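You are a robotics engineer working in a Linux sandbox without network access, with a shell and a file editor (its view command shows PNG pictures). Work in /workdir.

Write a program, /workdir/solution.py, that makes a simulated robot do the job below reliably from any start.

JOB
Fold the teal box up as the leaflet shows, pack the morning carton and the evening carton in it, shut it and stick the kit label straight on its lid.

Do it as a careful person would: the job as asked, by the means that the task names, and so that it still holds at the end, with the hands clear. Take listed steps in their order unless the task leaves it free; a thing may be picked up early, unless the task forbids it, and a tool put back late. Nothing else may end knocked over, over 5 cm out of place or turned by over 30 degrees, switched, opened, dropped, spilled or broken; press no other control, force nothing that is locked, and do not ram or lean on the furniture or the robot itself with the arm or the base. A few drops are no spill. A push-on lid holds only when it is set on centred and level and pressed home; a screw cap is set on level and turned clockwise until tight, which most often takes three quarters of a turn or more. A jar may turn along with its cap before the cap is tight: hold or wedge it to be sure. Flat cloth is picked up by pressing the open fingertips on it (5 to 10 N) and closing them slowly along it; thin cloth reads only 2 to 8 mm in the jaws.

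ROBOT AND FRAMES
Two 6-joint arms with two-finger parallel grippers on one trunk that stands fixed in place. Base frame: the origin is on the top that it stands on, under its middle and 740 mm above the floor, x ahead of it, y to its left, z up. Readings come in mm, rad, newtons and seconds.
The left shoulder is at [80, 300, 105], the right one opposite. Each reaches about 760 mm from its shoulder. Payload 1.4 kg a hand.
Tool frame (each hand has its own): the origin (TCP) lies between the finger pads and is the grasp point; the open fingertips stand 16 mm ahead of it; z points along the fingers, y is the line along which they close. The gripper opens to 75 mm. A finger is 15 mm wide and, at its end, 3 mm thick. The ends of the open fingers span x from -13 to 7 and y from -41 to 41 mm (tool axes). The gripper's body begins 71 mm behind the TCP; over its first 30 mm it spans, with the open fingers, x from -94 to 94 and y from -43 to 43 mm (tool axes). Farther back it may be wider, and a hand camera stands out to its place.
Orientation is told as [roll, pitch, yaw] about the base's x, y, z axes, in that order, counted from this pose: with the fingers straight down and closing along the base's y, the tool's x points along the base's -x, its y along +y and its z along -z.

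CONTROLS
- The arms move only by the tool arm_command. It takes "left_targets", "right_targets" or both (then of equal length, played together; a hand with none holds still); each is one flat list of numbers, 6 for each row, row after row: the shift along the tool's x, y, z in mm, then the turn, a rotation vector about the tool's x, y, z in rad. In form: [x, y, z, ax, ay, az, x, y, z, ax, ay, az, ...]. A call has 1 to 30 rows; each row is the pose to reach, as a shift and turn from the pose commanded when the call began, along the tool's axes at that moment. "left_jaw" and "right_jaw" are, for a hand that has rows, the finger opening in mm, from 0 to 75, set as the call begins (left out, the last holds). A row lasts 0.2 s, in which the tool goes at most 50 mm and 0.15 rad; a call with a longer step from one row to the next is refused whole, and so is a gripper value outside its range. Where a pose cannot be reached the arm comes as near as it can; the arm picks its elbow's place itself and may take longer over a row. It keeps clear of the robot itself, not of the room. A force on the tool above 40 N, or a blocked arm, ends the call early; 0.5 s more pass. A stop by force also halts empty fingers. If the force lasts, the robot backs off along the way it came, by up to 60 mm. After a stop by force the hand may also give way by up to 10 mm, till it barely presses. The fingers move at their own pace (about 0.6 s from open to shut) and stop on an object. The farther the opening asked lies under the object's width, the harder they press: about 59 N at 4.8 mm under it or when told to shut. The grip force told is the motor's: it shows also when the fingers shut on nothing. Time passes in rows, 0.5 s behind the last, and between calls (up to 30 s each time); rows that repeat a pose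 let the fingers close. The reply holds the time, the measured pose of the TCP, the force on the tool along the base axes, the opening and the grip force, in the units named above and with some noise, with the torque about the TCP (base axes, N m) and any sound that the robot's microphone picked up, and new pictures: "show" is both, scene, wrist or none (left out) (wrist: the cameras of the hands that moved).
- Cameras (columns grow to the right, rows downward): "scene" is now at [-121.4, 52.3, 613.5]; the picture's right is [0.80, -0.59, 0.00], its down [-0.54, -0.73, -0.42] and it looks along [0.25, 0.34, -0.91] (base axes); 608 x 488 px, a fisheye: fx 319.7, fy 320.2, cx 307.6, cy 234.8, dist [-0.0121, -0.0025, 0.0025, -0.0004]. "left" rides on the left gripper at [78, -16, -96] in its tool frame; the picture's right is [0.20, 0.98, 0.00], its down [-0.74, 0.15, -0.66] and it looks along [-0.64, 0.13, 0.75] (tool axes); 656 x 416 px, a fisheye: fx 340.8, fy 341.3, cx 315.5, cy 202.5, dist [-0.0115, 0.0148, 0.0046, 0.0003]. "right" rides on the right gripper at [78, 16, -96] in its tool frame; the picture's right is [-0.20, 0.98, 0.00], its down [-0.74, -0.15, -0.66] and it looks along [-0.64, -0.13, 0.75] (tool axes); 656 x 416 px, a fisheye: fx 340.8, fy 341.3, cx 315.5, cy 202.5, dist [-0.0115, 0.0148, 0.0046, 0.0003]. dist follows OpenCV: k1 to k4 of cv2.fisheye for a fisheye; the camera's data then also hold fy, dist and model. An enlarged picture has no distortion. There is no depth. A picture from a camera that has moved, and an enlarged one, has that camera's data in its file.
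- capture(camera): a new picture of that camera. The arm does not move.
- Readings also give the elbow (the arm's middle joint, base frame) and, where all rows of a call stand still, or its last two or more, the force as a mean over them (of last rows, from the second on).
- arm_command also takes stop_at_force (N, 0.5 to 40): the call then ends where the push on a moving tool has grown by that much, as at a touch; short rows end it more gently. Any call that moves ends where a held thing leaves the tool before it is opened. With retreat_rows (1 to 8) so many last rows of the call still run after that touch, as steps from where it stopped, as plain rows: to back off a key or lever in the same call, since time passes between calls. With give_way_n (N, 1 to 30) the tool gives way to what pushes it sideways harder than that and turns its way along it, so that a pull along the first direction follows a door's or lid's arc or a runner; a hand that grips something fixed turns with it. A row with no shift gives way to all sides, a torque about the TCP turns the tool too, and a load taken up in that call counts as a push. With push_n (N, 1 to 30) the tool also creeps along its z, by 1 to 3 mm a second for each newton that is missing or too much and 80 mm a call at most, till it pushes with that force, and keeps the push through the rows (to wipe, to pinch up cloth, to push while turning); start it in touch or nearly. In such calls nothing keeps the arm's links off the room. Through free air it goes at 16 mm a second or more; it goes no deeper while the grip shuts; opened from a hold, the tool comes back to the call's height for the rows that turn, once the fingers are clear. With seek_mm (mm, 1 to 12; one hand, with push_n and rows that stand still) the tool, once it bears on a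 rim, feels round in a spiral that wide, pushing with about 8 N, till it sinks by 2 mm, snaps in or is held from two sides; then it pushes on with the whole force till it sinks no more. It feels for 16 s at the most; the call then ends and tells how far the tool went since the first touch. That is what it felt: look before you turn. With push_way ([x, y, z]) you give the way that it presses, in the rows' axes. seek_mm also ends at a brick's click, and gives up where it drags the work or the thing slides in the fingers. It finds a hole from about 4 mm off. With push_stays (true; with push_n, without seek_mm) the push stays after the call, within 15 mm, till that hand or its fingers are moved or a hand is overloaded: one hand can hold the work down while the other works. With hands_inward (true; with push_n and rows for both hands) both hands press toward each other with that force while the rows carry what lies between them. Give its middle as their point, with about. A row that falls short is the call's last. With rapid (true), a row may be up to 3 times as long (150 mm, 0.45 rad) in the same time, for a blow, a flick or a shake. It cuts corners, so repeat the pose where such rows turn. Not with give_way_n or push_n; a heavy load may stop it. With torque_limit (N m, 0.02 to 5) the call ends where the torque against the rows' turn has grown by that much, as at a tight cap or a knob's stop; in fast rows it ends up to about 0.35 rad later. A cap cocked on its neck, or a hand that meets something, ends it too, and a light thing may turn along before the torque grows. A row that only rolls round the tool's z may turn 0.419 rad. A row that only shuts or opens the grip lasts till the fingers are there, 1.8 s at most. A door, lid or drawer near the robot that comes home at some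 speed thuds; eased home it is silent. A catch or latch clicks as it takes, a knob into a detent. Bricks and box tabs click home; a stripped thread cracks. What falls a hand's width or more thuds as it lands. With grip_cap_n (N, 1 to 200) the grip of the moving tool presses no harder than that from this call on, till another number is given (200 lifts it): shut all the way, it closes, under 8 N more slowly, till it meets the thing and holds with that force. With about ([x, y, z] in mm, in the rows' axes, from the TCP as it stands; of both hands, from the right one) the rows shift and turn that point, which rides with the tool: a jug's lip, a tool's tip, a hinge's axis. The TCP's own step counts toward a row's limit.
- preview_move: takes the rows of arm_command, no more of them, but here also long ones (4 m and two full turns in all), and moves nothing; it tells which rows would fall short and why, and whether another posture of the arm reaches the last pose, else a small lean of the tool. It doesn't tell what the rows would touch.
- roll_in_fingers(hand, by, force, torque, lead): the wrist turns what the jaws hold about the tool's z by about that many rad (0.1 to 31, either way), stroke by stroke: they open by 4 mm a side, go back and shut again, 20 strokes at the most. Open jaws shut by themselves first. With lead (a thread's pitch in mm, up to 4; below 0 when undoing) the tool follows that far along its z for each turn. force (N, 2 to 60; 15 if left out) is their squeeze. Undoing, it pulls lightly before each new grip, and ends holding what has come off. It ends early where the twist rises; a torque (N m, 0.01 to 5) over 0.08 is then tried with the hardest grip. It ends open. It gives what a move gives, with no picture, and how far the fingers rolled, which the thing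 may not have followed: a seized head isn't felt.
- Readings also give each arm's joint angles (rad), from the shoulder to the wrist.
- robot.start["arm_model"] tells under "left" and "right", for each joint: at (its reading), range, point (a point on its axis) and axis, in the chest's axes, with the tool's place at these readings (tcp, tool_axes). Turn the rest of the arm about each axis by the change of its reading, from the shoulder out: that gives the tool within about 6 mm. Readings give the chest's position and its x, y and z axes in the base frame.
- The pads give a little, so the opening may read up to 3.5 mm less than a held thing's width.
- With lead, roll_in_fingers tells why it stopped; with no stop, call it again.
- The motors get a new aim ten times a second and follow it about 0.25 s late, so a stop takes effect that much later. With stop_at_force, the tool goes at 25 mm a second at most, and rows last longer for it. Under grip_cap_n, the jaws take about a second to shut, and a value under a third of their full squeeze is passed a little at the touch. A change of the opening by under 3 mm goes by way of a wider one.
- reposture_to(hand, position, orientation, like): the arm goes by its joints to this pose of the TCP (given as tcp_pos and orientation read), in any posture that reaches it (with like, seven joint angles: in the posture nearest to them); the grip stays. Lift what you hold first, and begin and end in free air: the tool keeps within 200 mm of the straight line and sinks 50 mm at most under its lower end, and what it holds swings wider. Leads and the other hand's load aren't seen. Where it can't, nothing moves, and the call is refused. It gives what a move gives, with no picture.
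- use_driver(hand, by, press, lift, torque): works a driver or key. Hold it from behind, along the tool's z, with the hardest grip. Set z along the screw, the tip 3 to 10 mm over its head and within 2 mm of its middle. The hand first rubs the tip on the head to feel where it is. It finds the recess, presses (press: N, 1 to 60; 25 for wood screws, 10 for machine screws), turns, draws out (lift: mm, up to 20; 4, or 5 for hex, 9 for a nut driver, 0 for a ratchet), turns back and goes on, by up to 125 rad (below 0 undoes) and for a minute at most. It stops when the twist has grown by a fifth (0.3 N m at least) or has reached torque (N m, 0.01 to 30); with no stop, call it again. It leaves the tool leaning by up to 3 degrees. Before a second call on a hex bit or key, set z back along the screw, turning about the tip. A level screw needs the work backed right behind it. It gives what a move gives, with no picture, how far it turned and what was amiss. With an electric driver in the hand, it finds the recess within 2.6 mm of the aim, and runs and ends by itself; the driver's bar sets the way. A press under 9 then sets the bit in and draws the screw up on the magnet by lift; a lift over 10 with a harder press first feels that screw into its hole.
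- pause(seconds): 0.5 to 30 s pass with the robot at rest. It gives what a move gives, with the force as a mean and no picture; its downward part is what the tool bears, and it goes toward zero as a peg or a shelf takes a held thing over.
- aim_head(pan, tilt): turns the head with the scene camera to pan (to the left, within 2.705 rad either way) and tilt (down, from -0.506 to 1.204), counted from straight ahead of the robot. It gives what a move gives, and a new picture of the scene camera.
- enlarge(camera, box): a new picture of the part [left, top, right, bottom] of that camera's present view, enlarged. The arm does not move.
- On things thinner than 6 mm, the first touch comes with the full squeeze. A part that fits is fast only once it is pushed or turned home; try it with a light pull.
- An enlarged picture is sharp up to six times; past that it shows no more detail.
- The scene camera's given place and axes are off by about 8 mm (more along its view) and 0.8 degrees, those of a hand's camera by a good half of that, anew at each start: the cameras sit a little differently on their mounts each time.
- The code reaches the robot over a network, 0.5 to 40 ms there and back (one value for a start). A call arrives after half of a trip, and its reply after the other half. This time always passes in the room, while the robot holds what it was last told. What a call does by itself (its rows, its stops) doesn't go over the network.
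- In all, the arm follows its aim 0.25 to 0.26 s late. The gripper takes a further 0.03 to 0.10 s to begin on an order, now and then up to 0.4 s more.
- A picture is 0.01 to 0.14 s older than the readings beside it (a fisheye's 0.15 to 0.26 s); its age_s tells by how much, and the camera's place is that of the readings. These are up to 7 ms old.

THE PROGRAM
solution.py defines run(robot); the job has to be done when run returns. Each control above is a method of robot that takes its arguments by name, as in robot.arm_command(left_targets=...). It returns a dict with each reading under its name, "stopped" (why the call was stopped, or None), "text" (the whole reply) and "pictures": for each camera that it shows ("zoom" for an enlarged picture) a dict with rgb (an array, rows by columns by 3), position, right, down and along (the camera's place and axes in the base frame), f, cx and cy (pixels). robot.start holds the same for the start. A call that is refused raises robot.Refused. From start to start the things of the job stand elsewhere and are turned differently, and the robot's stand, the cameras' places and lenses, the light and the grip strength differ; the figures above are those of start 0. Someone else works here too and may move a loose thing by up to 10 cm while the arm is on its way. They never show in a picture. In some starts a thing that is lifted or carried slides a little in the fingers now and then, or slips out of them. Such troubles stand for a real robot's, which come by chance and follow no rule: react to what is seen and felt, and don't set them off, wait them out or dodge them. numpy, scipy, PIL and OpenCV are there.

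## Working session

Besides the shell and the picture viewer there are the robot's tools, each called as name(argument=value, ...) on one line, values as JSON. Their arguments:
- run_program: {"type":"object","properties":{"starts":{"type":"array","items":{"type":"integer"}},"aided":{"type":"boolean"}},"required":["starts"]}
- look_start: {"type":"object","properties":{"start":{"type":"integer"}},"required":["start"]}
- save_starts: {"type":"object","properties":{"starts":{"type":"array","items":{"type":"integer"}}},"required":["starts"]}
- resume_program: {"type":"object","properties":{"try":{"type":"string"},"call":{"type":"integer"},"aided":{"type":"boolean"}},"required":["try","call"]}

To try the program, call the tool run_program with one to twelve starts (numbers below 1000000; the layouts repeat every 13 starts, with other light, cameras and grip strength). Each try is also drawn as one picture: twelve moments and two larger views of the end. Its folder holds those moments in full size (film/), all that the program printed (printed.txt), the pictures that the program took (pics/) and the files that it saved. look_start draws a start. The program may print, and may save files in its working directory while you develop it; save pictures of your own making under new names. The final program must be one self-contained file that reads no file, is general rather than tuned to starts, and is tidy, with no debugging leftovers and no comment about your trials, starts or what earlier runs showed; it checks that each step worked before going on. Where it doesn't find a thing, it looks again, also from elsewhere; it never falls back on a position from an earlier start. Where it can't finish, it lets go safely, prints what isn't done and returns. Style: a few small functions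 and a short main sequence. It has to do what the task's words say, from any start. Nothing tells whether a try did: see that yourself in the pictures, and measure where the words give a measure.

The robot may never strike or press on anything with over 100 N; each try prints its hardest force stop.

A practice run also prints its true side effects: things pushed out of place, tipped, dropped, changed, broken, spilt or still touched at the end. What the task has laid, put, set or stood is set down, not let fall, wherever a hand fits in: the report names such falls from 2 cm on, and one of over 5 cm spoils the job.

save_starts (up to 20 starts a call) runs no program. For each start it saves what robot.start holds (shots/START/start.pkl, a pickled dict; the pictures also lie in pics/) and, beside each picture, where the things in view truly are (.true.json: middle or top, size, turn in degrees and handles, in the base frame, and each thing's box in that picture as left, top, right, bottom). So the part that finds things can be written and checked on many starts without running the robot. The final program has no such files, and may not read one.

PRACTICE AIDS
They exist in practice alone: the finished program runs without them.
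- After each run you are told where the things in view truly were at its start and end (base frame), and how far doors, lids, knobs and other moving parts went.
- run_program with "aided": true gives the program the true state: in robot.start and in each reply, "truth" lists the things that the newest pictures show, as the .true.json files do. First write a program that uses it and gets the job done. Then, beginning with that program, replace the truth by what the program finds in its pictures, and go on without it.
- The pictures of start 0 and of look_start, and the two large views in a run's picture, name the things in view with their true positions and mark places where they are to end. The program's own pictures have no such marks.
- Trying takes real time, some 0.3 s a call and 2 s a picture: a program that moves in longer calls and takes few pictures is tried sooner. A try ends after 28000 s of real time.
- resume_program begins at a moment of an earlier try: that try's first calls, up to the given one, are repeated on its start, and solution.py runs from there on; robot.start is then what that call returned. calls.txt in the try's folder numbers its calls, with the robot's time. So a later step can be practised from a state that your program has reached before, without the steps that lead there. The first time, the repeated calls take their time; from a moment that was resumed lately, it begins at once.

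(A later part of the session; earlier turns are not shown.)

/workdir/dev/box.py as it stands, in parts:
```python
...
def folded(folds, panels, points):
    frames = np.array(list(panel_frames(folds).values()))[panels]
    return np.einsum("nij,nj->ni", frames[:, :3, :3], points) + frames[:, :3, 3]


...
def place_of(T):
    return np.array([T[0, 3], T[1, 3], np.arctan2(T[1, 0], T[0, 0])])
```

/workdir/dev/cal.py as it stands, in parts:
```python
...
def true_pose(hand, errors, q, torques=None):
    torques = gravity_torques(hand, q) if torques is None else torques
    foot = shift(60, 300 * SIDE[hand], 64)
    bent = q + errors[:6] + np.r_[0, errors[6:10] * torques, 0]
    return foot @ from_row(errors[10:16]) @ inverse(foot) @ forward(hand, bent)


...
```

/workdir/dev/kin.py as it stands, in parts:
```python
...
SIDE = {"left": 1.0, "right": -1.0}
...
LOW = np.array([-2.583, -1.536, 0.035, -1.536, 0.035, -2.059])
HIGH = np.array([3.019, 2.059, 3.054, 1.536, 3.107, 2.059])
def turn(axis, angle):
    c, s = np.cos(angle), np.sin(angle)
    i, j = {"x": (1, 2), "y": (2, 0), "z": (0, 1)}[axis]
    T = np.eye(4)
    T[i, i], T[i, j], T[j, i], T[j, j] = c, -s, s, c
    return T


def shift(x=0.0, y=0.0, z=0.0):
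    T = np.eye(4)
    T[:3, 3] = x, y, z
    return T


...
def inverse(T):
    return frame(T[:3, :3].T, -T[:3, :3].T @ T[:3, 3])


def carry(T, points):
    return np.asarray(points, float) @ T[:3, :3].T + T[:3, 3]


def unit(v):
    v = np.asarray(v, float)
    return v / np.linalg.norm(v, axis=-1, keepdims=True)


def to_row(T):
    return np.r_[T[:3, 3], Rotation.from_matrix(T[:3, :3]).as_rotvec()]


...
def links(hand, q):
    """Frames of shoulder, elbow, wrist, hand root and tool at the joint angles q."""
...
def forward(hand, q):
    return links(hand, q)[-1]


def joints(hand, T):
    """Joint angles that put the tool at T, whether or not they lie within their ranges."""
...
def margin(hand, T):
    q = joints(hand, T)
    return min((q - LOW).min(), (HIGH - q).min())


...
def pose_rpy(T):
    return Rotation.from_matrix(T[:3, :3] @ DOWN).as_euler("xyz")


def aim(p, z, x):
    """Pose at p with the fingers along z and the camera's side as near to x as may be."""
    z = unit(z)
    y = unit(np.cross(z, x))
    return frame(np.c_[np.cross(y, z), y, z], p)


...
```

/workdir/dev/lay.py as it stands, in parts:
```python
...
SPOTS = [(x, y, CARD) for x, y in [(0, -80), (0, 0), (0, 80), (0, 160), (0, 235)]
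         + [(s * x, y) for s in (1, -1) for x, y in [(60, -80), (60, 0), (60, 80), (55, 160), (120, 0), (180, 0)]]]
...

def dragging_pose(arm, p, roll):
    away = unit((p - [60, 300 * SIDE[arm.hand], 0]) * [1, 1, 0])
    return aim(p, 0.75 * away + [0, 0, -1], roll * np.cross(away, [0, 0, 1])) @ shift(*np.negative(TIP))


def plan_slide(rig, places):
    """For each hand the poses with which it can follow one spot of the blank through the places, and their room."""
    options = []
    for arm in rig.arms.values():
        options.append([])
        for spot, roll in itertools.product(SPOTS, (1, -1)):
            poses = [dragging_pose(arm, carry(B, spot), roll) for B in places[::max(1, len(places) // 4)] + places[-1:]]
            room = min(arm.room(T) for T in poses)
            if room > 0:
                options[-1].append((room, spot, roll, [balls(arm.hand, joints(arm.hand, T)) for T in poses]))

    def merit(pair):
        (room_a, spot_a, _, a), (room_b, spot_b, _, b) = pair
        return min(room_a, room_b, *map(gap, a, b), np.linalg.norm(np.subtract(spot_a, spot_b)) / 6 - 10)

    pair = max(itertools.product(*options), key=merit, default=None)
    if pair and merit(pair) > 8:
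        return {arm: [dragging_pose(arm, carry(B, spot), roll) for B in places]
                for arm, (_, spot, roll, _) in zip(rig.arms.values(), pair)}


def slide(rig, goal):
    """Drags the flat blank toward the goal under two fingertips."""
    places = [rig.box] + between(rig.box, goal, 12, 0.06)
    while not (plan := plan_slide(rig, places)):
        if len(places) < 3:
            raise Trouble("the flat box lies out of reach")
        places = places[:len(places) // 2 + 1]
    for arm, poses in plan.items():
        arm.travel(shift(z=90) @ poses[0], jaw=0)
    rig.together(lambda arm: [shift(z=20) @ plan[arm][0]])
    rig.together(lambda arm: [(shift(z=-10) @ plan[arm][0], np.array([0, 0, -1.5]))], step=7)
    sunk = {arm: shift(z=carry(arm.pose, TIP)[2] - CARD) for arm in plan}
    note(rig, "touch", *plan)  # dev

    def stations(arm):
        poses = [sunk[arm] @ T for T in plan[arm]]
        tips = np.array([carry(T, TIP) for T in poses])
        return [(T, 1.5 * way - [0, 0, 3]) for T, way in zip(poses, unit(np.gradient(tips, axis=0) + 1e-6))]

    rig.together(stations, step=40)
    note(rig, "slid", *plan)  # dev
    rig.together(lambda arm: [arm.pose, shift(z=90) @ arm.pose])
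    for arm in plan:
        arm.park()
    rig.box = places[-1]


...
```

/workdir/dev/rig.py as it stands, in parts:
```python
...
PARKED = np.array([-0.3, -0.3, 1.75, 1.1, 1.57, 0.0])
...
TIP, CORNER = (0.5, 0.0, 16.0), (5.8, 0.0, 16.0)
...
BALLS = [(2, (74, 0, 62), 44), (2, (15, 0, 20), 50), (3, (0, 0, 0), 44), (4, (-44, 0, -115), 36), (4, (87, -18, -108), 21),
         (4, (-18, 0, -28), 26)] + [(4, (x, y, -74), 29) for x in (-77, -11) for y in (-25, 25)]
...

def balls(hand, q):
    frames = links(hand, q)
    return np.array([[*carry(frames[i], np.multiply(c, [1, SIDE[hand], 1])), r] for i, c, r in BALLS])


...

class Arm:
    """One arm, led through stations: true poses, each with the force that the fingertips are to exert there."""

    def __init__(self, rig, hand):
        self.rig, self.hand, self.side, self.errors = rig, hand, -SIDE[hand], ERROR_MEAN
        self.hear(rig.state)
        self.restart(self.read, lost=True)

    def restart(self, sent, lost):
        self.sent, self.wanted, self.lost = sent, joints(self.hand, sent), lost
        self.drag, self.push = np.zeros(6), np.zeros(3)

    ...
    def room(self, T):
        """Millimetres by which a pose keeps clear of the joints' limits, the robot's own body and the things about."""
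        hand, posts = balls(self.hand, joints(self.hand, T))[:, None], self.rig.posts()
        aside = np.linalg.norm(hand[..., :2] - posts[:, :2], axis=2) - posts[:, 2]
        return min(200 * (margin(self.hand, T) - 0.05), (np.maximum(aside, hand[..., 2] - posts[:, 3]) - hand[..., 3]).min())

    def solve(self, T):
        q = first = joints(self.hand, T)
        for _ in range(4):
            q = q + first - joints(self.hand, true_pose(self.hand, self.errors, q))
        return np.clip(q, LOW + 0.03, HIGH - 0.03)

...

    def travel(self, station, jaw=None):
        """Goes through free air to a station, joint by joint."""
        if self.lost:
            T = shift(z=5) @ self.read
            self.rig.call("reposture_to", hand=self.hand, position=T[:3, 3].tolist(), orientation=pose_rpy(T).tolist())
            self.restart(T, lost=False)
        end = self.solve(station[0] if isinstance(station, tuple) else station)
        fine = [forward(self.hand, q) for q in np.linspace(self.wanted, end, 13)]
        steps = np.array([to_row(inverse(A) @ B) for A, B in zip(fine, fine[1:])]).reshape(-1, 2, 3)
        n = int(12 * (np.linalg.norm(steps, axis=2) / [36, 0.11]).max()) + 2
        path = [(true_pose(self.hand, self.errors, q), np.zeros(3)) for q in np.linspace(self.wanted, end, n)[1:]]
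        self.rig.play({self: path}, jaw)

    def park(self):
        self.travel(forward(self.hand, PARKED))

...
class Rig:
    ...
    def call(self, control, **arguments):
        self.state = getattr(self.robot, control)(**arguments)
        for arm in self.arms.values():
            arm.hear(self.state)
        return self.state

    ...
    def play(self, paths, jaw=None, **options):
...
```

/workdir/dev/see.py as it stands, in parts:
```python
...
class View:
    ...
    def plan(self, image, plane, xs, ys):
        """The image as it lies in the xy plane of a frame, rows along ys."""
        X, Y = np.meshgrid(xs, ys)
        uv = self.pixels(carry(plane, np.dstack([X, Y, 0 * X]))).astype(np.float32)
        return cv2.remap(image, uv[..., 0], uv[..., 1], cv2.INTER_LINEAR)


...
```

```bash
cd /workdir/dev; cat see.py cal.py geo.py ana.py mont.py rig0.py; ls ../runs ../shots ../pics
```

```text
import cv2
import numpy as np
from scipy.ndimage import map_coordinates
from scipy.optimize import least_squares
from scipy.spatial.transform import Rotation
from box import *


class View:
    """A picture with its lens; points are given in the camera's own frame."""

    def __init__(self, picture):
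        self.data, self.rgb = picture, picture["rgb"]
        axes = np.array([picture["right"], picture["down"], picture["along"]]).T
        self.told = frame(Rotation.from_matrix(axes).as_matrix(), picture["position"])
        self.pose = self.told
        r, g, b = cv2.split(self.rgb.astype(np.float32))
        self.teal = cv2.GaussianBlur(np.minimum(g, b + 10) - r, (0, 0), 0.7)
        self.level = np.median(self.teal[self.teal > 25]) if (self.teal > 25).any() else 50.0

    def pixels(self, points, pose=None):
        d = carry(inverse(self.pose if pose is None else pose), points)
        p = self.data
        if p.get("model") == "fisheye":
            r = np.maximum(np.hypot(d[..., 0], d[..., 1]), 1e-9)
            angle = np.arctan2(r, d[..., 2])
            scale = angle * np.polyval([*p["dist"][::-1], 1], angle**2) / r
        else:
            scale = 1 / np.maximum(d[..., 2], 1e-6)
        return d[..., :2] * scale[..., None] * [p["f"], p.get("fy", p["f"])] + [p["cx"], p["cy"]]

    def plan(self, image, plane, xs, ys):
        """The image as it lies in the xy plane of a frame, rows along ys."""
        X, Y = np.meshgrid(xs, ys)
        uv = self.pixels(carry(plane, np.dstack([X, Y, 0 * X]))).astype(np.float32)
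        return cv2.remap(image, uv[..., 0], uv[..., 1], cv2.INTER_LINEAR)


def silhouette(view, camera, folds):
    """Rim points that outline the box for a camera given in the box's frame: panels, points, pixels, outward ways."""
    inside = np.array([carry(inverse(F), camera[:3, 3])[2] > 0 for F in panel_frames(folds).values()])
    points = RIM_POINT + np.outer(inside[RIM_PANEL], [0, 0, CARD])
    uv, ahead = (view.pixels(folded(folds, RIM_PANEL, points + d * RIM_WAY), camera) for d in (0, 0.5))
    covered = np.zeros(view.teal.shape, np.uint8)
    for number in range(len(PANELS)):
        cv2.fillPoly(covered, [np.round(np.clip(uv[RIM_PANEL == number], -9999, 9999)).astype(np.int32)], 1)
    out = unit((ahead - uv + 1e-9) @ [[0, 1], [-1, 0]])
    cover = [sum(map_coordinates(covered, (uv + s * d * out).T[::-1], order=0, cval=9) for d in (3, 6)) for s in (1, -1)]
    keep = (cover[0] + cover[1] == 2) & (cover[0] != 1) & RIM_WAY.any(1)
    return RIM_PANEL[keep], points[keep], uv[keep], (out * (1.0 - cover[0][:, None]))[keep]


def teal_edges(view, camera, folds, reach):
    """The silhouette's points for which the teal ends within reach: panels, points, found pixels, outward ways."""
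    panels, points, uv, out = silhouette(view, camera, folds)
    steps = np.arange(-reach - 3, reach + 3.01, 0.5)
    line = uv[:, None] + steps[None, :, None] * out[:, None]
    teal = map_coordinates(view.teal, [line[..., 1], line[..., 0]], order=1, cval=np.nan)
    drop = np.nan_to_num(teal[:, :-8] - teal[:, 8:], nan=-99) - 0.002 * view.level * np.abs(steps[4:-4])
    k = np.clip(drop.argmax(1), 2, len(steps) - 11)
    window = teal[np.arange(len(k))[:, None], k[:, None] + np.arange(-2, 11)]
    weight = np.clip(-np.diff(window), 0, None) ** 2
    at = steps[k] - 0.75 + 0.5 * (weight @ np.arange(12)) / (weight.sum(1) + 1e-9)
    found = (window[:, 0] - window[:, -1] > 0.5 * view.level) & np.isfinite(at)
    return panels[found], points[found], (uv + at[:, None] * out)[found], out[found]


def edge_misses(view, camera, folds, edges):
    panels, points, uv, out = edges
    return ((view.pixels(folded(folds, panels, points), camera) - uv) * out).sum(1)


def match_blank(view, guess, span, angles, cell=2.5):
    """Best place of the flat blank's shape in the view within span of a guess, and how well it fits."""
    n, m = int(290 / cell), int(span / cell)
    grid = np.arange(-n - m, n + m + 1) * cell
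    seen = view.plan((view.teal > 0.5 * view.level).astype(np.float32), guess @ shift(z=CARD), grid, grid)
    best = (-1.0, guess)
    for angle in angles:
        filled = np.zeros((2 * n + 1, 2 * n + 1), np.float32)
        corners = np.round(carry(turn("z", angle), RIM_POINT)[:, :2] / cell + n).astype(np.int32)
        for number in range(len(PANELS)):
            cv2.fillPoly(filled, [corners[RIM_PANEL == number]], 1)
        rim = filled - cv2.GaussianBlur(filled, (0, 0), 12 / cell)
        _, score, _, (i, j) = cv2.minMaxLoc(cv2.matchTemplate(seen, rim / (rim * filled).sum(), cv2.TM_CCORR))
        if score > best[0]:
            best = (score, guess @ shift((i - m) * cell, (j - m) * cell) @ turn("z", angle))
    return best[1], best[0]


def sight_blank(view, guess):
    """The camera's pose in the flat blank's frame with a weight matrix for its errors, or None."""
    camera = inverse(match_blank(view, guess, 60, np.radians(np.arange(-8, 9, 2)))[0]) @ view.pose
    for reach in (20, 14, 8, 4, 3):
        edges = teal_edges(view, camera, {}, reach)
        if len(edges[0]) < 50:
            return None

        def misses(row):
            return np.r_[edge_misses(view, camera @ from_row(row), {}, edges), 0.03 * row[:3], 6 * row[3:]]

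        fit = least_squares(misses, np.zeros(6), loss="cauchy", f_scale=reach / 6, x_scale=[1] * 3 + [0.004] * 3)
        camera = camera @ from_row(fit.x)
    good = np.abs(fit.fun[:-6]) < 1.0
    if good.sum() < 50 or good.mean() < 0.7:
        return None
    J = np.array([(misses(d) - misses(-d))[:-6][good] / (2 * d.sum()) for d in np.diag([0.1] * 3 + [5e-4] * 3)])
    return camera, np.linalg.cholesky(J @ J.T / good.sum() + 1e-9 * np.eye(6)).T


def fit_box(views, box, folds, loose, reaches=(16, 10, 5, 3)):
    """The box's place and the angles of its loose creases in the views, and how many edge points bear them out."""

    def unpack(v):
        return box @ place(*v[:3] * [15, 15, 0.1]), {**folds, **{n: folds[n] + 8 * d for n, d in zip(loose, v[3:])}}

    def misses(v):
        B, angles = unpack(v)
        return np.concatenate([v] + [edge_misses(w, inverse(B) @ w.pose, angles, e) for w, e in zip(views, edges)])

    v = np.zeros(3 + len(loose))
    for reach in reaches:
        B, angles = unpack(v)
        edges = [teal_edges(view, inverse(B) @ view.pose, angles, reach) for view in views]
        v = least_squares(misses, v, loss="cauchy", f_scale=reach / 5, ftol=1e-3).x
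    return *unpack(v), (np.abs(misses(v)[len(v):]) < 1.5).sum()


TIP_MARKS = np.array([[5.7, 38.3, 15.0], [5.7, -38.3, 15.0]])


def sight_fingertips(view, mount):
    """Pixels of the two open fingertips where they stand out against the teal card, else None."""
    tips = []
    for mark in TIP_MARKS:
        tip, root = view.pixels([mark, mark + [-4, 3 * np.sign(mark[1]), -35]], mount)
        u, v = np.round(tip).astype(int)
        patch = cv2.resize(view.teal[v - 45:v + 75, u - 60:u + 60], None, fx=4, fy=4, interpolation=cv2.INTER_CUBIC)
        _, labels, stats, _ = cv2.connectedComponentsWithStats((patch < 0.6 * np.percentile(patch, 65)).astype(np.uint8))
        if len(stats) < 2 or np.percentile(patch, 40) < 0.5 * view.level:
            return None
        rows, cols = np.nonzero(labels == 1 + stats[1:, cv2.CC_STAT_AREA].argmax())
        if rows.min() == 0:
            return None
        spots = (np.c_[cols, rows] - 1.5) / 4 + [u - 60, v - 45]
        ahead = spots @ unit(tip - root)
        tips.append(spots[ahead > ahead.max() - 1.5].mean(0))
    return np.array(tips)
from see import *

# Joint zeros, flex of joints 2 to 5 under gravity, pose of the arm's foot, pose of the camera on its mount.
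ERROR_MEAN = np.array([0] * 6 + [0.0015, 0.001, 0.009, 0.015] + [0] * 12, float)
ERROR_SPREAD = np.array([0.025] * 6 + [0.001, 0.001, 0.005, 0.008] + [3, 3, 3, 0.02, 0.02, 1e-6] + [4, 4, 7] + [0.006] * 3)


def mount(hand):
    s = SIDE[hand]
    return aim([78.3, -16.3 * s, -96.8], [-0.642, 0.134 * s, 0.755], [0.204 * s, 0.979, 0])


def gravity_torques(hand, q):
    """Rough load of the arm's own weight on joints 2 to 5, in N m."""
    frames = links(hand, q)
    centres = [carry(F, c) for F, c in zip(frames, ([0, 0, 132], [122, 0, 54], [55, 0, 0], [5, 0, 0], [-40, 0, -90]))]
    masses = np.array([1.5, 1.0, 0.47, 0.4, 0.7])
    torques = []
    for i, F in enumerate(frames[:4]):
        lever, axis = masses[i:] @ (centres[i:] - F[:3, 3]), F[:3, 1 if i < 3 else 2]
        torques.append(9.81e-3 * (lever[0] * axis[1] - lever[1] * axis[0]))
    return np.array(torques)


def true_pose(hand, errors, q, torques=None):
    torques = gravity_torques(hand, q) if torques is None else torques
    foot = shift(60, 300 * SIDE[hand], 64)
    bent = q + errors[:6] + np.r_[0, errors[6:10] * torques, 0]
    return foot @ from_row(errors[10:16]) @ inverse(foot) @ forward(hand, bent)


def fit_errors(sights, tips, blank):
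    """Errors of both arms and the blank's place that explain what the hands saw, and what is left unexplained.

    sights: (hand, joints, camera pose in the blank's frame, weights); tips: (hand, view, fingertip pixels)
    """
    loads, n = [gravity_torques(hand, q) for hand, q, *_ in sights], len(ERROR_MEAN)

    def unpack(v):
        errors = {hand: ERROR_MEAN + ERROR_SPREAD * v[i * n:(i + 1) * n] for i, hand in enumerate(SIDE)}
        return errors, blank @ place(*v[2 * n:] * [30, 30, 0.1])

    def misses(v):
        errors, B = unpack(v)
        mounts = {hand: mount(hand) @ from_row(errors[hand][16:]) for hand in SIDE}
        out = [v]
        for (hand, q, seen, weights), load in zip(sights, loads):
            camera = true_pose(hand, errors[hand], q, load) @ mounts[hand]
            out.append(weights @ to_row(inverse(B @ seen) @ camera) / 0.3)
        for hand, view, pixels in tips:
            out.append((view.pixels(TIP_MARKS, mounts[hand]) - pixels).ravel() / 0.7)
        return np.concatenate(out)

    fit = least_squares(misses, np.zeros(2 * n + 3), method="lm", ftol=1e-3)
    return *unpack(fit.x), fit.fun[len(fit.x):].std()
"""convex-piece model of the arms and the box, a z-buffer renderer and distances"""
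import numpy as np, cv2, mujoco
from scipy.spatial import ConvexHull
from box import *
def blk(x,y,z): return np.array([(a,b,c) for a in x for b in y for c in z],float)
def cyl(a,b,r,n=14):
    a,b=np.array(a,float),np.array(b,float);d=unit(b-a);u=unit(np.cross(d,[.3,.5,.8]));v=np.cross(d,u)
    return np.array([e+r*(np.cos(t)*u+np.sin(t)*v) for e in (a,b) for t in np.arange(n)*2*np.pi/n])
SEC=[(16,-5,5.8,0,1.8),(-11,-30,6,0.6,6.6),(-32,-50,6.3,2,15),(-48,-72,6.5,3,21.5),(-58,-94,6.6,3.5,25),(-66,-95,6.6,3.5,25)]
FINGER=[np.array([(x,y,z) for z,x0,x1,y0,y1 in SEC[i:i+2] for x in (x0,x1) for y in (y0,y1)],float) for i in range(5)]
def parts(h):
    s=SIDE[h];c=np.array([78.3,-16.3*s,-96.8]);C=aim(c,[-.642,.134*s,.755],[.204*s,.979,0])
    return {0:[('upper',np.r_[cyl((0,-32,0),(0,32,0),33),cyl((0,-32,264),(0,32,264),33)])],
     1:[('elbow',np.r_[cyl((0,-46,0),(0,46,0),34),blk((40,70),(-42,42),(35,85))]),('fore',np.r_[blk((70,),(-27,27),(35,85)),cyl((245,-34,60),(245,34,60),31)])],
     2:[('w4',blk((-10,45),(-36,36),(-10,60))),('m5',cyl((74,0,33),(74,0,92),31))],
     3:[('m6',cyl((-32,0,0),(34,0,0),31))],
     4:[('motor',cyl((-44,0,-150),(-44,0,-88),29)),('plate',blk((-95,6.5),(-43,43),(-90,-66))),('lump',blk((-93,-73),(-15,15),(-112,-90))),('stalk',cyl((-18,-4*s,-126),(80,-17*s,-114),6,6)),('cam',carry(C,blk((-12,12),(-12,12),(-26,-2))))]}
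def arm_pieces(h,q,w):
    F=links(h,q);o=[(h[0].upper()+n,F[i],v) for i,ps in PARTS[h].items() for n,v in ps]
    for s in (1,-1): o+=[(f"{h[0].upper()}f{'+-'[s<0]}{i}",F[4]@shift(y=s*w/2),v*[1,s,1]) for i,v in enumerate(FINGER)]
    return o
PARTS={h:parts(h) for h in SIDE}
PV={n:np.array([(x,y,z) for x,y in P[3] for z in (0,3)],float) for n,P in PANELS.items()}
def box_pieces(B,A): return [(n,B@F,PV[n]) for n,F in panel_frames(A).items()]
class Dist:
    def __init__(s,extra=()):
        ps=arm_pieces('left',np.ones(6),0)+arm_pieces('right',np.ones(6),0)+box_pieces(np.eye(4),{})+list(extra);s.id={p[0]:i for i,p in enumerate(ps)}
        x='<mujoco><asset>'+''.join(f'<mesh name="m{i}" vertex="{" ".join(map(str,p[2].ravel()/100))}"/>' for i,p in enumerate(ps))+'</asset><worldbody>'+''.join(f'<body mocap="true"><geom type="mesh" mesh="m{i}"/></body>' for i in range(len(ps)))+'</worldbody></mujoco>'
        s.m=mujoco.MjModel.from_xml_string(x);s.d=mujoco.MjData(s.m)
    def put(s,ps):
        I=[s.id[p[0]] for p in ps];T=np.array([p[1] for p in ps]);s.d.mocap_pos[I]=T[:,:3,3]/100;s.d.mocap_quat[I]=Rotation.from_matrix(T[:,:3,:3]).as_quat()[:,[3,0,1,2]];return np.array(I)
    def near(s,a,b,far=30):
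        I,J=s.put(a),s.put(b);mujoco.mj_kinematics(s.m,s.d);P,r=s.d.geom_xpos,s.m.geom_rbound;o=[]
        for i,j in zip(*np.nonzero(np.linalg.norm(P[I,None]-P[J],axis=2)-r[I,None]-r[J]<far/100)):
            d=mujoco.mj_geomDistance(s.m,s.d,I[i],J[j],far/100,None)*100
            if d<far-1e-6: o.append((round(d,1),a[i][0],b[j][0]))
        return sorted(o)
HULL={}
def draw(ps,C,size=(500,400),f=900,proj=None,bg=None):
    W,H=size;Z=np.zeros((H,W),np.float32);im=np.full((H,W,3),225,np.uint8) if bg is None else bg.copy();ID=np.zeros((H,W),np.int32);I=inverse(C)
    for k,(n,T,v) in enumerate(ps):
        if n not in HULL: hl=ConvexHull(v);HULL[n]=(hl.simplices,hl.equations[:,:3])
        M=I@T;p=carry(M,v)
        if p[:,2].min()<15: continue
        uv=p[:,:2]/p[:,2:]*f+[W/2,H/2] if proj is None else proj(carry(T,v))
        col=np.array((60,190,180) if n in PANELS else (230,140,110) if n[0]=='L' else (130,140,240) if n[0]=='R' else (220,220,120))
        for t,N in zip(HULL[n][0],HULL[n][1]@M[:3,:3].T):
            if N@p[t[0]]>=0: continue
            q=uv[t];x0,y0=np.maximum(np.floor(q.min(0)).astype(int),0);x1,y1=np.minimum(np.ceil(q.max(0)).astype(int)+1,[W,H]);A=np.c_[q,np.ones(3)]
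            if x1<=x0 or y1<=y0 or abs(np.linalg.det(A))<.5: continue
            m=np.zeros((y1-y0,x1-x0),np.uint8);cv2.fillConvexPoly(m,((q-[x0,y0])*16).astype(np.int32),1,8,4)
            c=np.linalg.solve(A,1/p[t,2]);z=np.minimum(c[0]*np.arange(x0,x1)+c[1]*np.arange(y0,y1)[:,None]+c[2],(1/p[t,2]).max());m=(m>0)&(z>Z[y0:y1,x0:x1])
            Z[y0:y1,x0:x1][m]=z[m];im[y0:y1,x0:x1][m]=col*(.45+.55*abs(N@unit([-.35,-.6,-.7])));ID[y0:y1,x0:x1][m]=k+1
    e=(ID!=np.roll(ID,1,0))|(ID!=np.roll(ID,1,1));im[e]=im[e]*.5
    return im,ID
def eye(p,at): z=unit(np.array(at,float)-p);return aim(p,z,np.cross(z,[0,0,1]) if abs(z[2])<.999 else [0,-1,0])
import sys,glob,pickle,json,numpy as np,cv2
sys.path.insert(0,'/workdir/dev')
from PIL import Image
from kin import *
from rig0 import project
from mont import mont
def rundir(run):
    a=str(run).split("_"); return sorted(glob.glob(f"/workdir/runs/{int(a[0]):03d}_"+(f"start{a[1]}" if len(a)>1 else "*")))[0]
def load(run):
    out={}
    with open(rundir(run)+'/log.pkl','rb') as f:
        while True:
            try: n,name,kw,r,t=pickle.load(f)
            except EOFError: break
            r['name']=name;r['kw']=kw;r['t']=t;out[n]=r
    return out
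def pic(run,n,cam=None):
    f=sorted(glob.glob(f'{rundir(run)}/pics/{n:03d}_{cam or "*"}.png'))[0]
    p=json.load(open(f[:-3]+'json'));p={k:(np.array(v) if isinstance(v,list) else v) for k,v in p.items()};p['rgb']=np.array(Image.open(f).convert('RGB'));return p
def tool(r,h): return rpy_pose(r[h+'_tcp_pos'],r[h+'_orientation'])
def ortho(p,T,xr,yr,s=3,grid=10):
    xs=np.arange(xr[0],xr[1],1/s);ys=np.arange(yr[1],yr[0],-1/s)
    X,Y=np.meshgrid(xs,ys);uv=project(p,carry(T,np.stack([X,Y,0*X],-1))).astype(np.float32)
    im=cv2.remap(p['rgb'],uv[...,0],uv[...,1],cv2.INTER_CUBIC)
    if grid:
        o=im.copy()
        for x in range(int(np.ceil(xr[0]/grid))*grid,xr[1],grid):
            u=int((x-xr[0])*s);cv2.line(o,(u,0),(u,len(ys)),(255,0,0) if x%(5*grid)==0 else (255,255,0),1)
        for y in range(int(np.ceil(yr[0]/grid))*grid,yr[1],grid):
            v=int((yr[1]-y)*s);cv2.line(o,(0,v),(len(xs),v),(255,0,0) if y%(5*grid)==0 else (255,255,0),1)
        im=cv2.addWeighted(im,.75,o,.25,0)
        for x in range(int(np.ceil(xr[0]/grid/5))*grid*5,xr[1],grid*5): cv2.putText(im,str(x),(int((x-xr[0])*s)+2,12),0,.4,(255,0,255))
        for y in range(int(np.ceil(yr[0]/grid/5))*grid*5,yr[1],grid*5): cv2.putText(im,str(y),(2,int((yr[1]-y)*s)-2),0,.4,(255,0,255))
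    return im

def lp(r,cam=None):
    c=cam or list(r['pictures'])[0]; p=dict(r['pictures'][c]); p['rgb']=cv2.imdecode(p['png'],1); return p
def truebox(r):
    t=[x for x in r['truth'] if x['name']=='teal box'][0]
    return shift(*t['centre'][:2],0)@turn('z',np.radians(t['yaw']))
import sys,glob,os
from PIL import Image,ImageDraw
def mont(files,cols=3,w=608,out='/workdir/pics/m.png'):
    ims=[Image.open(f).convert('RGB') if isinstance(f,str) else Image.fromarray(f) for f in files]
    ims=[i.resize((w,int(i.height*w/i.width)),Image.LANCZOS) for i in ims]
    rows=[ims[i:i+cols] for i in range(0,len(ims),cols)]
    W=Image.new('RGB',(w*min(cols,len(ims)),sum(max(i.height for i in r) for r in rows)));y=0;k=0
    for r in rows:
        for j,i in enumerate(r):
            if isinstance(files[k],str): ImageDraw.Draw(i).text((3,3),os.path.basename(files[k]),fill=(255,255,0))
            W.paste(i,(j*w,y));k+=1
        y+=max(i.height for i in r)
    g=float(os.environ.get('G',1))
    if g!=1: W=W.point(lambda v:255*(v/255)**g)
    W.save(out)
if __name__=='__main__':
    run,cols,w=sys.argv[1:4]
    from ana import rundir; d=rundir(run)
    fs=[]
    for a in sys.argv[4:]:
        if '-' in a:
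            lo,hi=a.split('-')
            for i in range(int(lo),int(hi)+1): fs+=sorted(glob.glob(f'{d}/pics/{i:03d}_*.png'))
        elif a.isdigit(): fs+=sorted(glob.glob(f'{d}/pics/{int(a):03d}_*.png'))
        else: fs+=sorted(glob.glob(f'{d}/{a}'))
    mont(fs,int(cols),int(w))
import cv2, pickle, time, numpy as np
from kin import *
np.set_printoptions(precision=2,suppress=True,linewidth=170)
class Rec:
    """wraps the robot and records every call"""
    def __init__(s,robot):
        s.r=robot; s.start=robot.start; s.Refused=robot.Refused; s.f=open('log.pkl','wb'); s.n=0; s.last=robot.start
        s.dump('start',{},robot.start)
    def dump(s,name,kw,r):
        r2=dict(r); r2['pictures']={c:{k:v for k,v in p.items() if k!='rgb'} for c,p in r.get('pictures',{}).items()}
        for c,p in r.get('pictures',{}).items(): r2['pictures'][c]['png']=cv2.imencode('.png',p['rgb'])[1]
        pickle.dump((s.n,name,kw,r2,time.time()),s.f); s.f.flush()
    def __getattr__(s,name):
        if name=='report': raise AttributeError
        def call(**kw):
            s.n+=1
            r=getattr(s.r,name)(**kw); s.dump(name,kw,r); s.last=r; return r
        return call
def project(p,P):
    d=(np.asarray(P,float)-p['position'])@np.array([p['right'],p['down'],p['along']]).T
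    if p.get('model')=='fisheye':
        r=np.hypot(d[...,0],d[...,1]); th=np.arctan2(r,d[...,2]); k=p['dist']
        g=th*(1+k[0]*th**2+k[1]*th**4+k[2]*th**6+k[3]*th**8)/np.maximum(r,1e-9)
    else: g=1/d[...,2]
    return np.stack([p['cx']+p['f']*g*d[...,0],p['cy']+p.get('fy',p['f'])*g*d[...,1]],-1)
../pics:
m.png
m1.png
m2.png

../runs:
002_start4
003_start10
004_start10
005_start10
005_start23
006_start10
007_start10
008_start10
009_start10
009_start23
010_start10
010_start23
011_start10
011_start23
012_start0
012_start10

../shots:
0
1
10
11
12
2
3
4
5
6
7
8
9
```

View /workdir/start0/pics/000_scene.png

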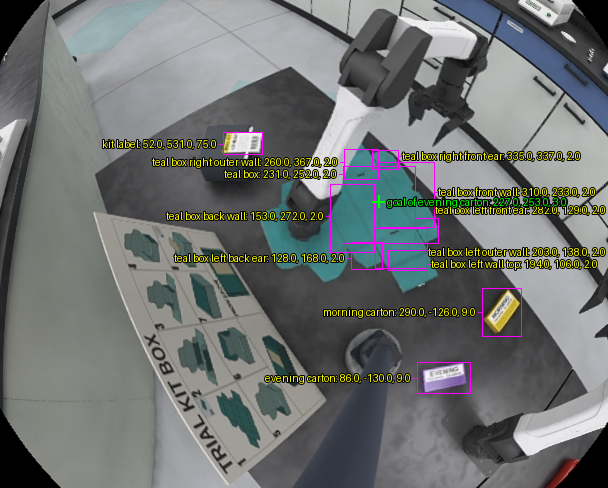

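```bash
cd /workdir/dev; python3 - <<'E'
import re
s=open('rig.py').read()
a=s.index('    def travel(self');b=s.index('    def park(self')
s=s[:a]+'''    def route(self, end):
        """Joint angles by which the arm gets to the end with the most room, straight or by way of one more posture."""
        other = self.other
        bones = [F[:3, 3] for F in links(other.hand, other.q)]
        about = [balls(other.hand, other.q, other.width)] + [np.c_[np.linspace(*bones[i:i + 2], 6), [60] * 6] for i in (0, 1)]
        if self.rig.box is not None:
            about.append(np.pad(carry(self.rig.box, folded(self.rig.folds, RIM_PANEL, RIM_POINT)[::3]), [(0, 0), (0, 1)]))
        about, posts, chance = np.concatenate(about), self.rig.posts(), np.random.default_rng(0)

        def room(q):
            hand = balls(self.hand, q, self.width)
            return min(gap(hand, about), post_gap(hand, posts))

        def shortfall(stops):
            way = np.concatenate([np.linspace(a, b, 12) for a, b in zip(stops, stops[1:])])
            ends = np.abs(way[:, None] - [stops[0], end]).max(2) * 60 + [room(stops[0]) - 3, room(end) - 3]
            return (np.minimum(ends.min(1), 25) - [room(q) for q in way]).max()

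        best = (shortfall([self.wanted, end]), [self.wanted, end])
        for spread in np.linspace(0.15, 1, 150):
            if best[0] <= 0:
                break
            middle = self.wanted + chance.uniform(0, 1, 6) * (end - self.wanted)
            middle += spread * (chance.uniform(0, 1) * (PARKED - middle) * [1, 1, 1, 1, 1, 0] + chance.normal(0, 0.3, 6))
            stops = [self.wanted, np.clip(middle, LOW + 0.08, HIGH - 0.08), end]
            best = min(best, (shortfall(stops), stops), key=lambda option: option[0])
        return best[1]

    def travel(self, station, jaw=None):
        """Goes through free air to a station, joint by joint."""
        if self.lost:
            T = shift(z=5) @ self.read
            self.rig.call("reposture_to", hand=self.hand, position=T[:3, 3].tolist(), orientation=pose_rpy(T).tolist())
            self.restart(T, lost=False)
        stops, path = self.route(self.solve(station[0] if isinstance(station, tuple) else station)), []
        for a, b in zip(stops, stops[1:]):
            fine = [forward(self.hand, q) for q in np.linspace(a, b, 13)]
            steps = np.array([to_row(inverse(A) @ B) for A, B in zip(fine, fine[1:])]).reshape(-1, 2, 3)
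            n = int(12 * (np.linalg.norm(steps, axis=2) / [36, 0.11]).max()) + 2
            path += [(true_pose(self.hand, self.errors, q), np.zeros(3)) for q in np.linspace(a, b, n)[1:]]
        self.rig.play({self: path}, jaw)

'''+s[b:]
a=s.index('def balls(');b=s.index('class Arm')
s=s[:a]+'''def balls(hand, q, jaw=None):
    """The balls' middles and radii; given the jaw's opening, with two more round the fingertips."""
    frames, tips = links(hand, q), [] if jaw is None else [(4, (-3, s * jaw / 2, 3), 14) for s in (1, -1)]
    return np.array([[*carry(frames[i], np.multiply(c, [1, SIDE[hand], 1])), r] for i, c, r in BALLS + tips])


def gap(a, b):
    return (np.linalg.norm(a[:, None, :3] - b[:, :3], axis=2) - a[:, None, 3] - b[:, 3]).min()


def post_gap(a, posts):
    aside = np.linalg.norm(a[:, None, :2] - posts[:, :2], axis=2) - posts[:, 2]
    return (np.maximum(aside, a[:, None, 2] - posts[:, 3]) - a[:, None, 3]).min()


'''+s[b:]
a=s.index('        hand, posts = balls(self.hand, joints');b=s.index('    def solve')
s=s[:a]+'''        return min(200 * (margin(self.hand, T) - 0.05), post_gap(balls(self.hand, joints(self.hand, T)), self.rig.posts()))

'''+s[b:]
open('rig.py','w').write(s)
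E
time python3 fake.py main all
```

```text
0 [16] touch: ARMS Lca/Rf- -1.2
0 calls 36 time 95 box [240.  160.   -1.6]
1 [20] survey: ARMS Lm5/Rfo -13, ARMS Lf+/Rca 0.8, ARMS Lpl/Rfo 1.1
1 calls 28 time 78 box [ 220.  -150.    -1.6]
2 calls 36 time 108 box [ 235.  -190.    -1.6]
3 calls 36 time 97 box [235.  130.   -1.6]
4 calls 12 time 27 box [ 120.  -110.    -1.6]
5 [40] touch: Rm6/table -60, Rmot/table -59, Rm5/table -56, Rw4/table -53, Rpla/table -43, Rcam/table -39, Rf-2/table -34
5 calls 44 time 121 box [230.  100.   -1.6]
6 calls 12 time 28 box [120.  -80.   -1.6]
7 [8] touch: ARMS Lst/Rpl -14, ARMS Lca/Rpl -1.9, ARMS Lst/Rf- 2.5
7 [17] touch: ARMS Lca/Rlu -6.2, ARMS Lca/Rmo -4.8, Rf+0/morning -3.1, ARMS Lca/Rm5 -1.8, Rf-0/morning -0.4, Rf+1/morning 6.6, Rf-1/morning 7.2
7 calls 45 time 116 box [215.   60.   -1.6]
8 [46] survey: Lmot/table -50, Lpla/table -48, Lcam/table -40, Llum/table -36, Lf-4/table -36, Lf+3/table -32, Lf+4/table -32
8 calls 46 time 143 box [ 230.  -230.    -1.6]
9 [9] touch: ARMS Lca/Rf- -21, ARMS Lca/Rpl -17, ARMS Lca/Rst -15, ARMS Lca/Rf+ -12, ARMS Lca/Rca -10
TROUBLE the flat box lies out of reach
9 calls 14 time 39 box [ 140.8 -125.4    1.1]
10 calls 36 time 103 box [240.    0.   -1.6]
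11 calls 12 time 23 box [120.  -80.   -1.6]
12 [9] touch: ARMS Lpl/Rf+ -23, ARMS Lca/Rpl -20, ARMS Lst/Rf+ -14, ARMS Lca/Rca -13, Rw4/pole -8.1, ARMS Lca/Rst 1
12 [38] survey: ARMS Lfo/Rm5 -8.3
12 calls 46 time 130 box [235.  100.   -1.6]
real	0m49.195s
user	0m48.336s
sys	0m0.256s
```

```bash
cd /workdir/dev; cat > /tmp/d1.py <<'E'
import sys; sys.path.insert(0,'/workdir/dev')
import runpy, rig, numpy as np
old=rig.Arm.route
def route(a,end):
    r=old(a,end); print(a.hand,[np.round(x,2).tolist() for x in r], 'endgap',round(rig.gap(rig.balls(a.hand,end,0),rig.balls(a.other.hand,a.other.q,0))), rig.forward(a.hand,end)[:3,3].round()); return r
rig.Arm.route=route
sys.argv=['fake.py','main','9,12']
runpy.run_path('/workdir/dev/fake.py',run_name='__main__')
E
python3 /tmp/d1.py | cut -c1-220 | head -24
```

```text
left [[0.01, 0.44, 1.32, 1.4, 1.56, 0.01], [-0.3, -0.3, 1.74, 1.09, 1.57, 0.0]] endgap 573 [325. 382. 226.]
right [[0.01, 0.46, 1.27, 1.45, 1.56, 0.01], [-0.3, -0.3, 1.74, 1.09, 1.57, 0.0]] endgap 609 [ 325. -382.  226.]
left [[-0.3, -0.3, 1.74, 1.09, 1.57, 0.0], [1.12, 0.21, 1.85, 0.42, 1.5, 1.47]] endgap 177 [ 211. -140.  115.]
right [[-0.3, -0.3, 1.74, 1.09, 1.57, 0.0], [1.37, -0.58, 2.23, 1.4, 1.33, -1.34], [2.31, -0.47, 2.44, 0.52, 1.71, -1.38]] endgap 51 [-82. -45. 110.]
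9 [9] touch: ARMS Lca/Rf- -21, ARMS Lca/Rpl -17, ARMS Lca/Rst -15, ARMS Lca/Rf+ -12, ARMS Lca/Rca -10
left [[1.13, 0.26, 1.81, 0.4, 1.5, 1.48], [-0.3, -0.3, 1.74, 1.09, 1.57, 0.0]] endgap 386 [325. 382. 226.]
right [[2.22, -0.41, 2.45, 0.45, 1.7, -1.39], [1.8, -0.35, 2.41, 1.22, 1.77, -1.23], [-0.3, -0.3, 1.74, 1.09, 1.57, 0.0]] endgap 609 [ 325. -382.  226.]
TROUBLE the flat box lies out of reach
9 calls 14 time 39 box [ 140.8 -125.4    1.1]
left [[0.01, 0.44, 1.31, 1.4, 1.56, 0.01], [-0.3, -0.3, 1.74, 1.09, 1.57, 0.0]] endgap 573 [325. 382. 226.]
right [[0.01, 0.46, 1.26, 1.44, 1.56, 0.01], [-0.3, -0.3, 1.74, 1.09, 1.57, 0.0]] endgap 609 [ 325. -382.  226.]
left [[-0.3, -0.3, 1.74, 1.09, 1.57, 0.0], [0.6, -0.57, 2.49, 0.58, 1.41, 1.36]] endgap 372 [237.  97. 110.]
right [[-0.3, -0.3, 1.74, 1.09, 1.57, 0.0], [-0.28, -0.36, 1.57, 0.89, 1.86, -0.6], [1.94, 0.31, 1.71, 0.45, 1.64, -1.48]] endgap 65 [-66. 177. 115.]
12 [9] touch: ARMS Lpl/Rf+ -23, ARMS Lca/Rpl -20, ARMS Lst/Rf+ -14, ARMS Lca/Rca -13, Rw4/pole -8.1, ARMS Lca/Rst 1
left [[0.75, -0.5, 2.49, 0.5, 1.43, 1.38], [-0.3, -0.3, 1.74, 1.09, 1.57, 0.0]] endgap 163 [325. 382. 226.]
right [[1.82, 0.58, 1.33, 0.55, 1.63, -1.49], [1.52, 0.28, 1.67, 0.83, 1.53, -0.22], [-0.3, -0.3, 1.74, 1.09, 1.57, 0.0]] endgap 609 [ 325. -382.  226.]
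left [[-0.3, -0.3, 1.74, 1.09, 1.57, 0.0], [0.28, -0.66, 2.52, 0.64, 1.39, 1.33]] endgap 409 [271. 166. 110.]
right [[-0.3, -0.3, 1.74, 1.09, 1.57, 0.0], [1.0, -0.09, 2.17, 0.4, 1.48, 1.44]] endgap 56 [215.  51. 112.]
left [[0.49, -0.48, 2.48, 0.49, 1.43, 1.38], [-0.3, -0.3, 1.74, 1.09, 1.57, 0.0]] endgap 282 [325. 382. 226.]
right [[1.05, -0.2, 2.3, 0.38, 1.47, 1.43], [-0.3, -0.3, 1.74, 1.09, 1.57, 0.0]] endgap 609 [ 325. -382.  226.]
left [[-0.3, -0.3, 1.74, 1.09, 1.57, 0.0], [0.47, -0.54, 2.47, 0.56, 1.72, -1.37]] endgap 459 [329. 239. 110.]
right [[-0.3, -0.3, 1.74, 1.09, 1.57, 0.0], [1.2, 0.17, 1.89, 0.42, 1.65, -1.47]] endgap 31 [277. 101. 114.]
left [[0.7, -0.13, 2.24, 0.37, 1.68, -1.44], [-0.3, -0.3, 1.74, 1.09, 1.57, 0.0]] endgap 236 [325. 382. 226.]
right [[1.21, -0.07, 2.18, 0.36, 1.67, -1.45], [-0.3, -0.3, 1.74, 1.09, 1.57, 0.0]] endgap 609 [ 325. -382.  226.]
```

```bash
cd /workdir/dev; python3 - <<'E'
s=open('lay.py').read()
s=s.replace('''def dragging_pose(arm, p, roll):
    away = unit((p - [60, 300 * SIDE[arm.hand], 0]) * [1, 1, 0])
    return aim(p, 0.75 * away + [0, 0, -1], roll * np.cross(away, [0, 0, 1])) @ shift(*np.negative(TIP))
''','''def dragging_pose(arm, p, roll):
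    away = (p - [60, 300 * SIDE[arm.hand], 0]) * [1, 1, 0]
    lean = np.interp(np.linalg.norm(away), [180, 300], [0.2, 0.75])
    return aim(p, lean * unit(away) + [0, 0, -1], roll * np.cross(away, [0, 0, 1])) @ shift(*np.negative(TIP))
''')
s=s.replace("room = min(arm.room(T) for T in poses)","room = min(min(arm.room(T), T[0, 3] - 90) for T in poses)")
s=s.replace('''    for arm, poses in plan.items():
        arm.travel(shift(z=90) @ poses[0], jaw=0)
''','''    far_first = sorted(plan, key=lambda arm: SIDE[arm.hand] * rig.box[1, 3])
    for arm in far_first:
        arm.travel(shift(z=70) @ plan[arm][0], jaw=0)
''')
s=s.replace('''shift(z=90) @ arm.pose])
    for arm in plan:
''','''shift(z=70) @ arm.pose])
    for arm in far_first[::-1]:
''')
open('lay.py','w').write(s)
s=open('rig.py').read()
s=s.replace("return min(gap(hand, about), post_gap(hand, posts))","reach = carry(turn(\"z\", SIDE[self.hand] * q[0]) @ shift(-60, -300 * SIDE[self.hand]), hand[2, :3])[0]\n            return min(gap(hand, about), post_gap(hand, posts), reach - 90)")
open('rig.py','w').write(s)
E
time python3 fake.py main all
```

```text
0 calls 36 time 102 box [240.  160.   -1.6]
1 calls 28 time 84 box [ 220.  -150.    -1.6]
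2 [21] survey: Lmot/table -55, Lpla/table -45, Lm6/table -43, Llum/table -39, Lm5/table -37, Lf-3/table -35, Lf-2/table -33
2 calls 37 time 116 box [ 235.  -190.    -1.6]
3 calls 28 time 77 box [235.  130.   -1.6]
4 calls 12 time 32 box [ 120.  -110.    -1.6]
5 calls 36 time 100 box [230.  100.   -1.6]
6 calls 12 time 31 box [120.  -80.   -1.6]
7 calls 36 time 91 box [215.   60.   -1.6]
8 [37] survey: Lmot/table -55, Lpla/table -45, Lm6/table -43, Llum/table -39, Lm5/table -37, Lf-3/table -35, Lf-2/table -33
8 calls 37 time 113 box [ 230.  -230.    -1.6]
TROUBLE the flat box lies out of reach
9 calls 20 time 52 box [ 143.2 -129.     1. ]
10 calls 36 time 109 box [240.    0.   -1.6]
11 calls 12 time 30 box [120.  -80.   -1.6]
12 calls 37 time 104 box [235.  100.   -1.6]
real	0m35.955s
user	0m35.949s
sys	0m0.076s
```

```bash
cd /workdir/dev; sed -i 's/np.clip(middle, LOW + 0.08, HIGH - 0.08)/np.clip(middle, LOW + [0.1, 0.1, 0.7, 0.1, 0.6, 0.1], HIGH - [0.1, 0.1, 0.1, 0.1, 0.6, 0.1])/' rig.py; cat > /tmp/d1.py <<'E'
import sys; sys.path.insert(0,'/workdir/dev')
import runpy, rig, numpy as np, lay
from lay import *
old=lay.plan_slide
def ps(rig,places):
    r=old(rig,places); print(len(places),place_of(places[0])*[1,1,57],place_of(places[-1])*[1,1,57],bool(r))
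    if len(places)<4:
      for arm in rig.arms.values():
        print(arm.hand,[(s[:2],ro,int(arm.room(T)),T[:2,3].round().tolist()) for s in SPOTS for ro in (1,-1) for T in [dragging_pose(arm,carry(places[0],s),ro)] if arm.room(T)>0 and T[0,3]>90])
    return r
lay.plan_slide=ps
sys.argv=['fake.py','main','9']
runpy.run_path('/workdir/dev/fake.py',run_name='__main__')
E
python3 /tmp/d1.py | cut -c1-900 | tail -9
```

```text
5 [ 143.2 -129.    59.6] [ 152.2 -142.6   46.4] False
3 [ 143.2 -129.    59.6] [ 147.7 -135.8   53. ] False
left [((0, -80), 1, 12, [210.0, -160.0]), ((0, -80), -1, 12, [209.0, -160.0]), ((0, 0), 1, 12, [142.0, -119.0]), ((60, -80), 1, 12, [239.0, -108.0]), ((60, -80), -1, 12, [238.0, -109.0]), ((60, 0), 1, 12, [171.0, -68.0]), ((-60, -80), 1, 12, [181.0, -212.0]), ((-60, -80), -1, 11, [180.0, -212.0]), ((-60, 0), 1, 12, [113.0, -171.0]), ((-60, 0), -1, 1, [112.0, -171.0])]
right [((0, -80), 1, 19, [209.0, -172.0]), ((0, -80), -1, 19, [209.0, -172.0]), ((0, 0), 1, 19, [141.0, -132.0]), ((0, 0), -1, 19, [142.0, -133.0]), ((60, -80), 1, 15, [237.0, -122.0]), ((60, -80), -1, 15, [237.0, -123.0]), ((60, 0), 1, 16, [169.0, -83.0]), ((60, 0), -1, 16, [170.0, -84.0]), ((60, 80), -1, 14, [103.0, -45.0]), ((120, 0), 1, 12, [198.0, -33.0]), ((120, 0), -1, 12, [199.0, -34.0]), ((180, 0), 1, 12, [228.0, 19.0]), ((180, 0), -1, 12, [229.0, 18.0]), ((-60, -80), 1, 12, [179.0, -222.0]), ((-60, -80), -1, 12, [180.0, -223.0])]
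2 [ 143.2 -129.    59.6] [ 145.4 -132.4   56.3] False
left [((0, -80), 1, 12, [210.0, -160.0]), ((0, -80), -1, 12, [209.0, -160.0]), ((0, 0), 1, 12, [142.0, -119.0]), ((60, -80), 1, 12, [239.0, -108.0]), ((60, -80), -1, 12, [238.0, -109.0]), ((60, 0), 1, 12, [171.0, -68.0]), ((-60, -80), 1, 12, [181.0, -212.0]), ((-60, -80), -1, 11, [180.0, -212.0]), ((-60, 0), 1, 12, [113.0, -171.0]), ((-60, 0), -1, 1, [112.0, -171.0])]
right [((0, -80), 1, 19, [209.0, -172.0]), ((0, -80), -1, 19, [209.0, -172.0]), ((0, 0), 1, 19, [141.0, -132.0]), ((0, 0), -1, 19, [142.0, -133.0]), ((60, -80), 1, 15, [237.0, -122.0]), ((60, -80), -1, 15, [237.0, -123.0]), ((60, 0), 1, 16, [169.0, -83.0]), ((60, 0), -1, 16, [170.0, -84.0]), ((60, 80), -1, 14, [103.0, -45.0]), ((120, 0), 1, 12, [198.0, -33.0]), ((120, 0), -1, 12, [199.0, -34.0]), ((180, 0), 1, 12, [228.0, 19.0]), ((180, 0), -1, 12, [229.0, 18.0]), ((-60, -80), 1, 12, [179.0, -222.0]), ((-60, -80), -1, 12, [180.0, -223.0])]
TROUBLE the flat box lies out of reach
9 calls 20 time 52 box [ 143.2 -129.     1. ]
```

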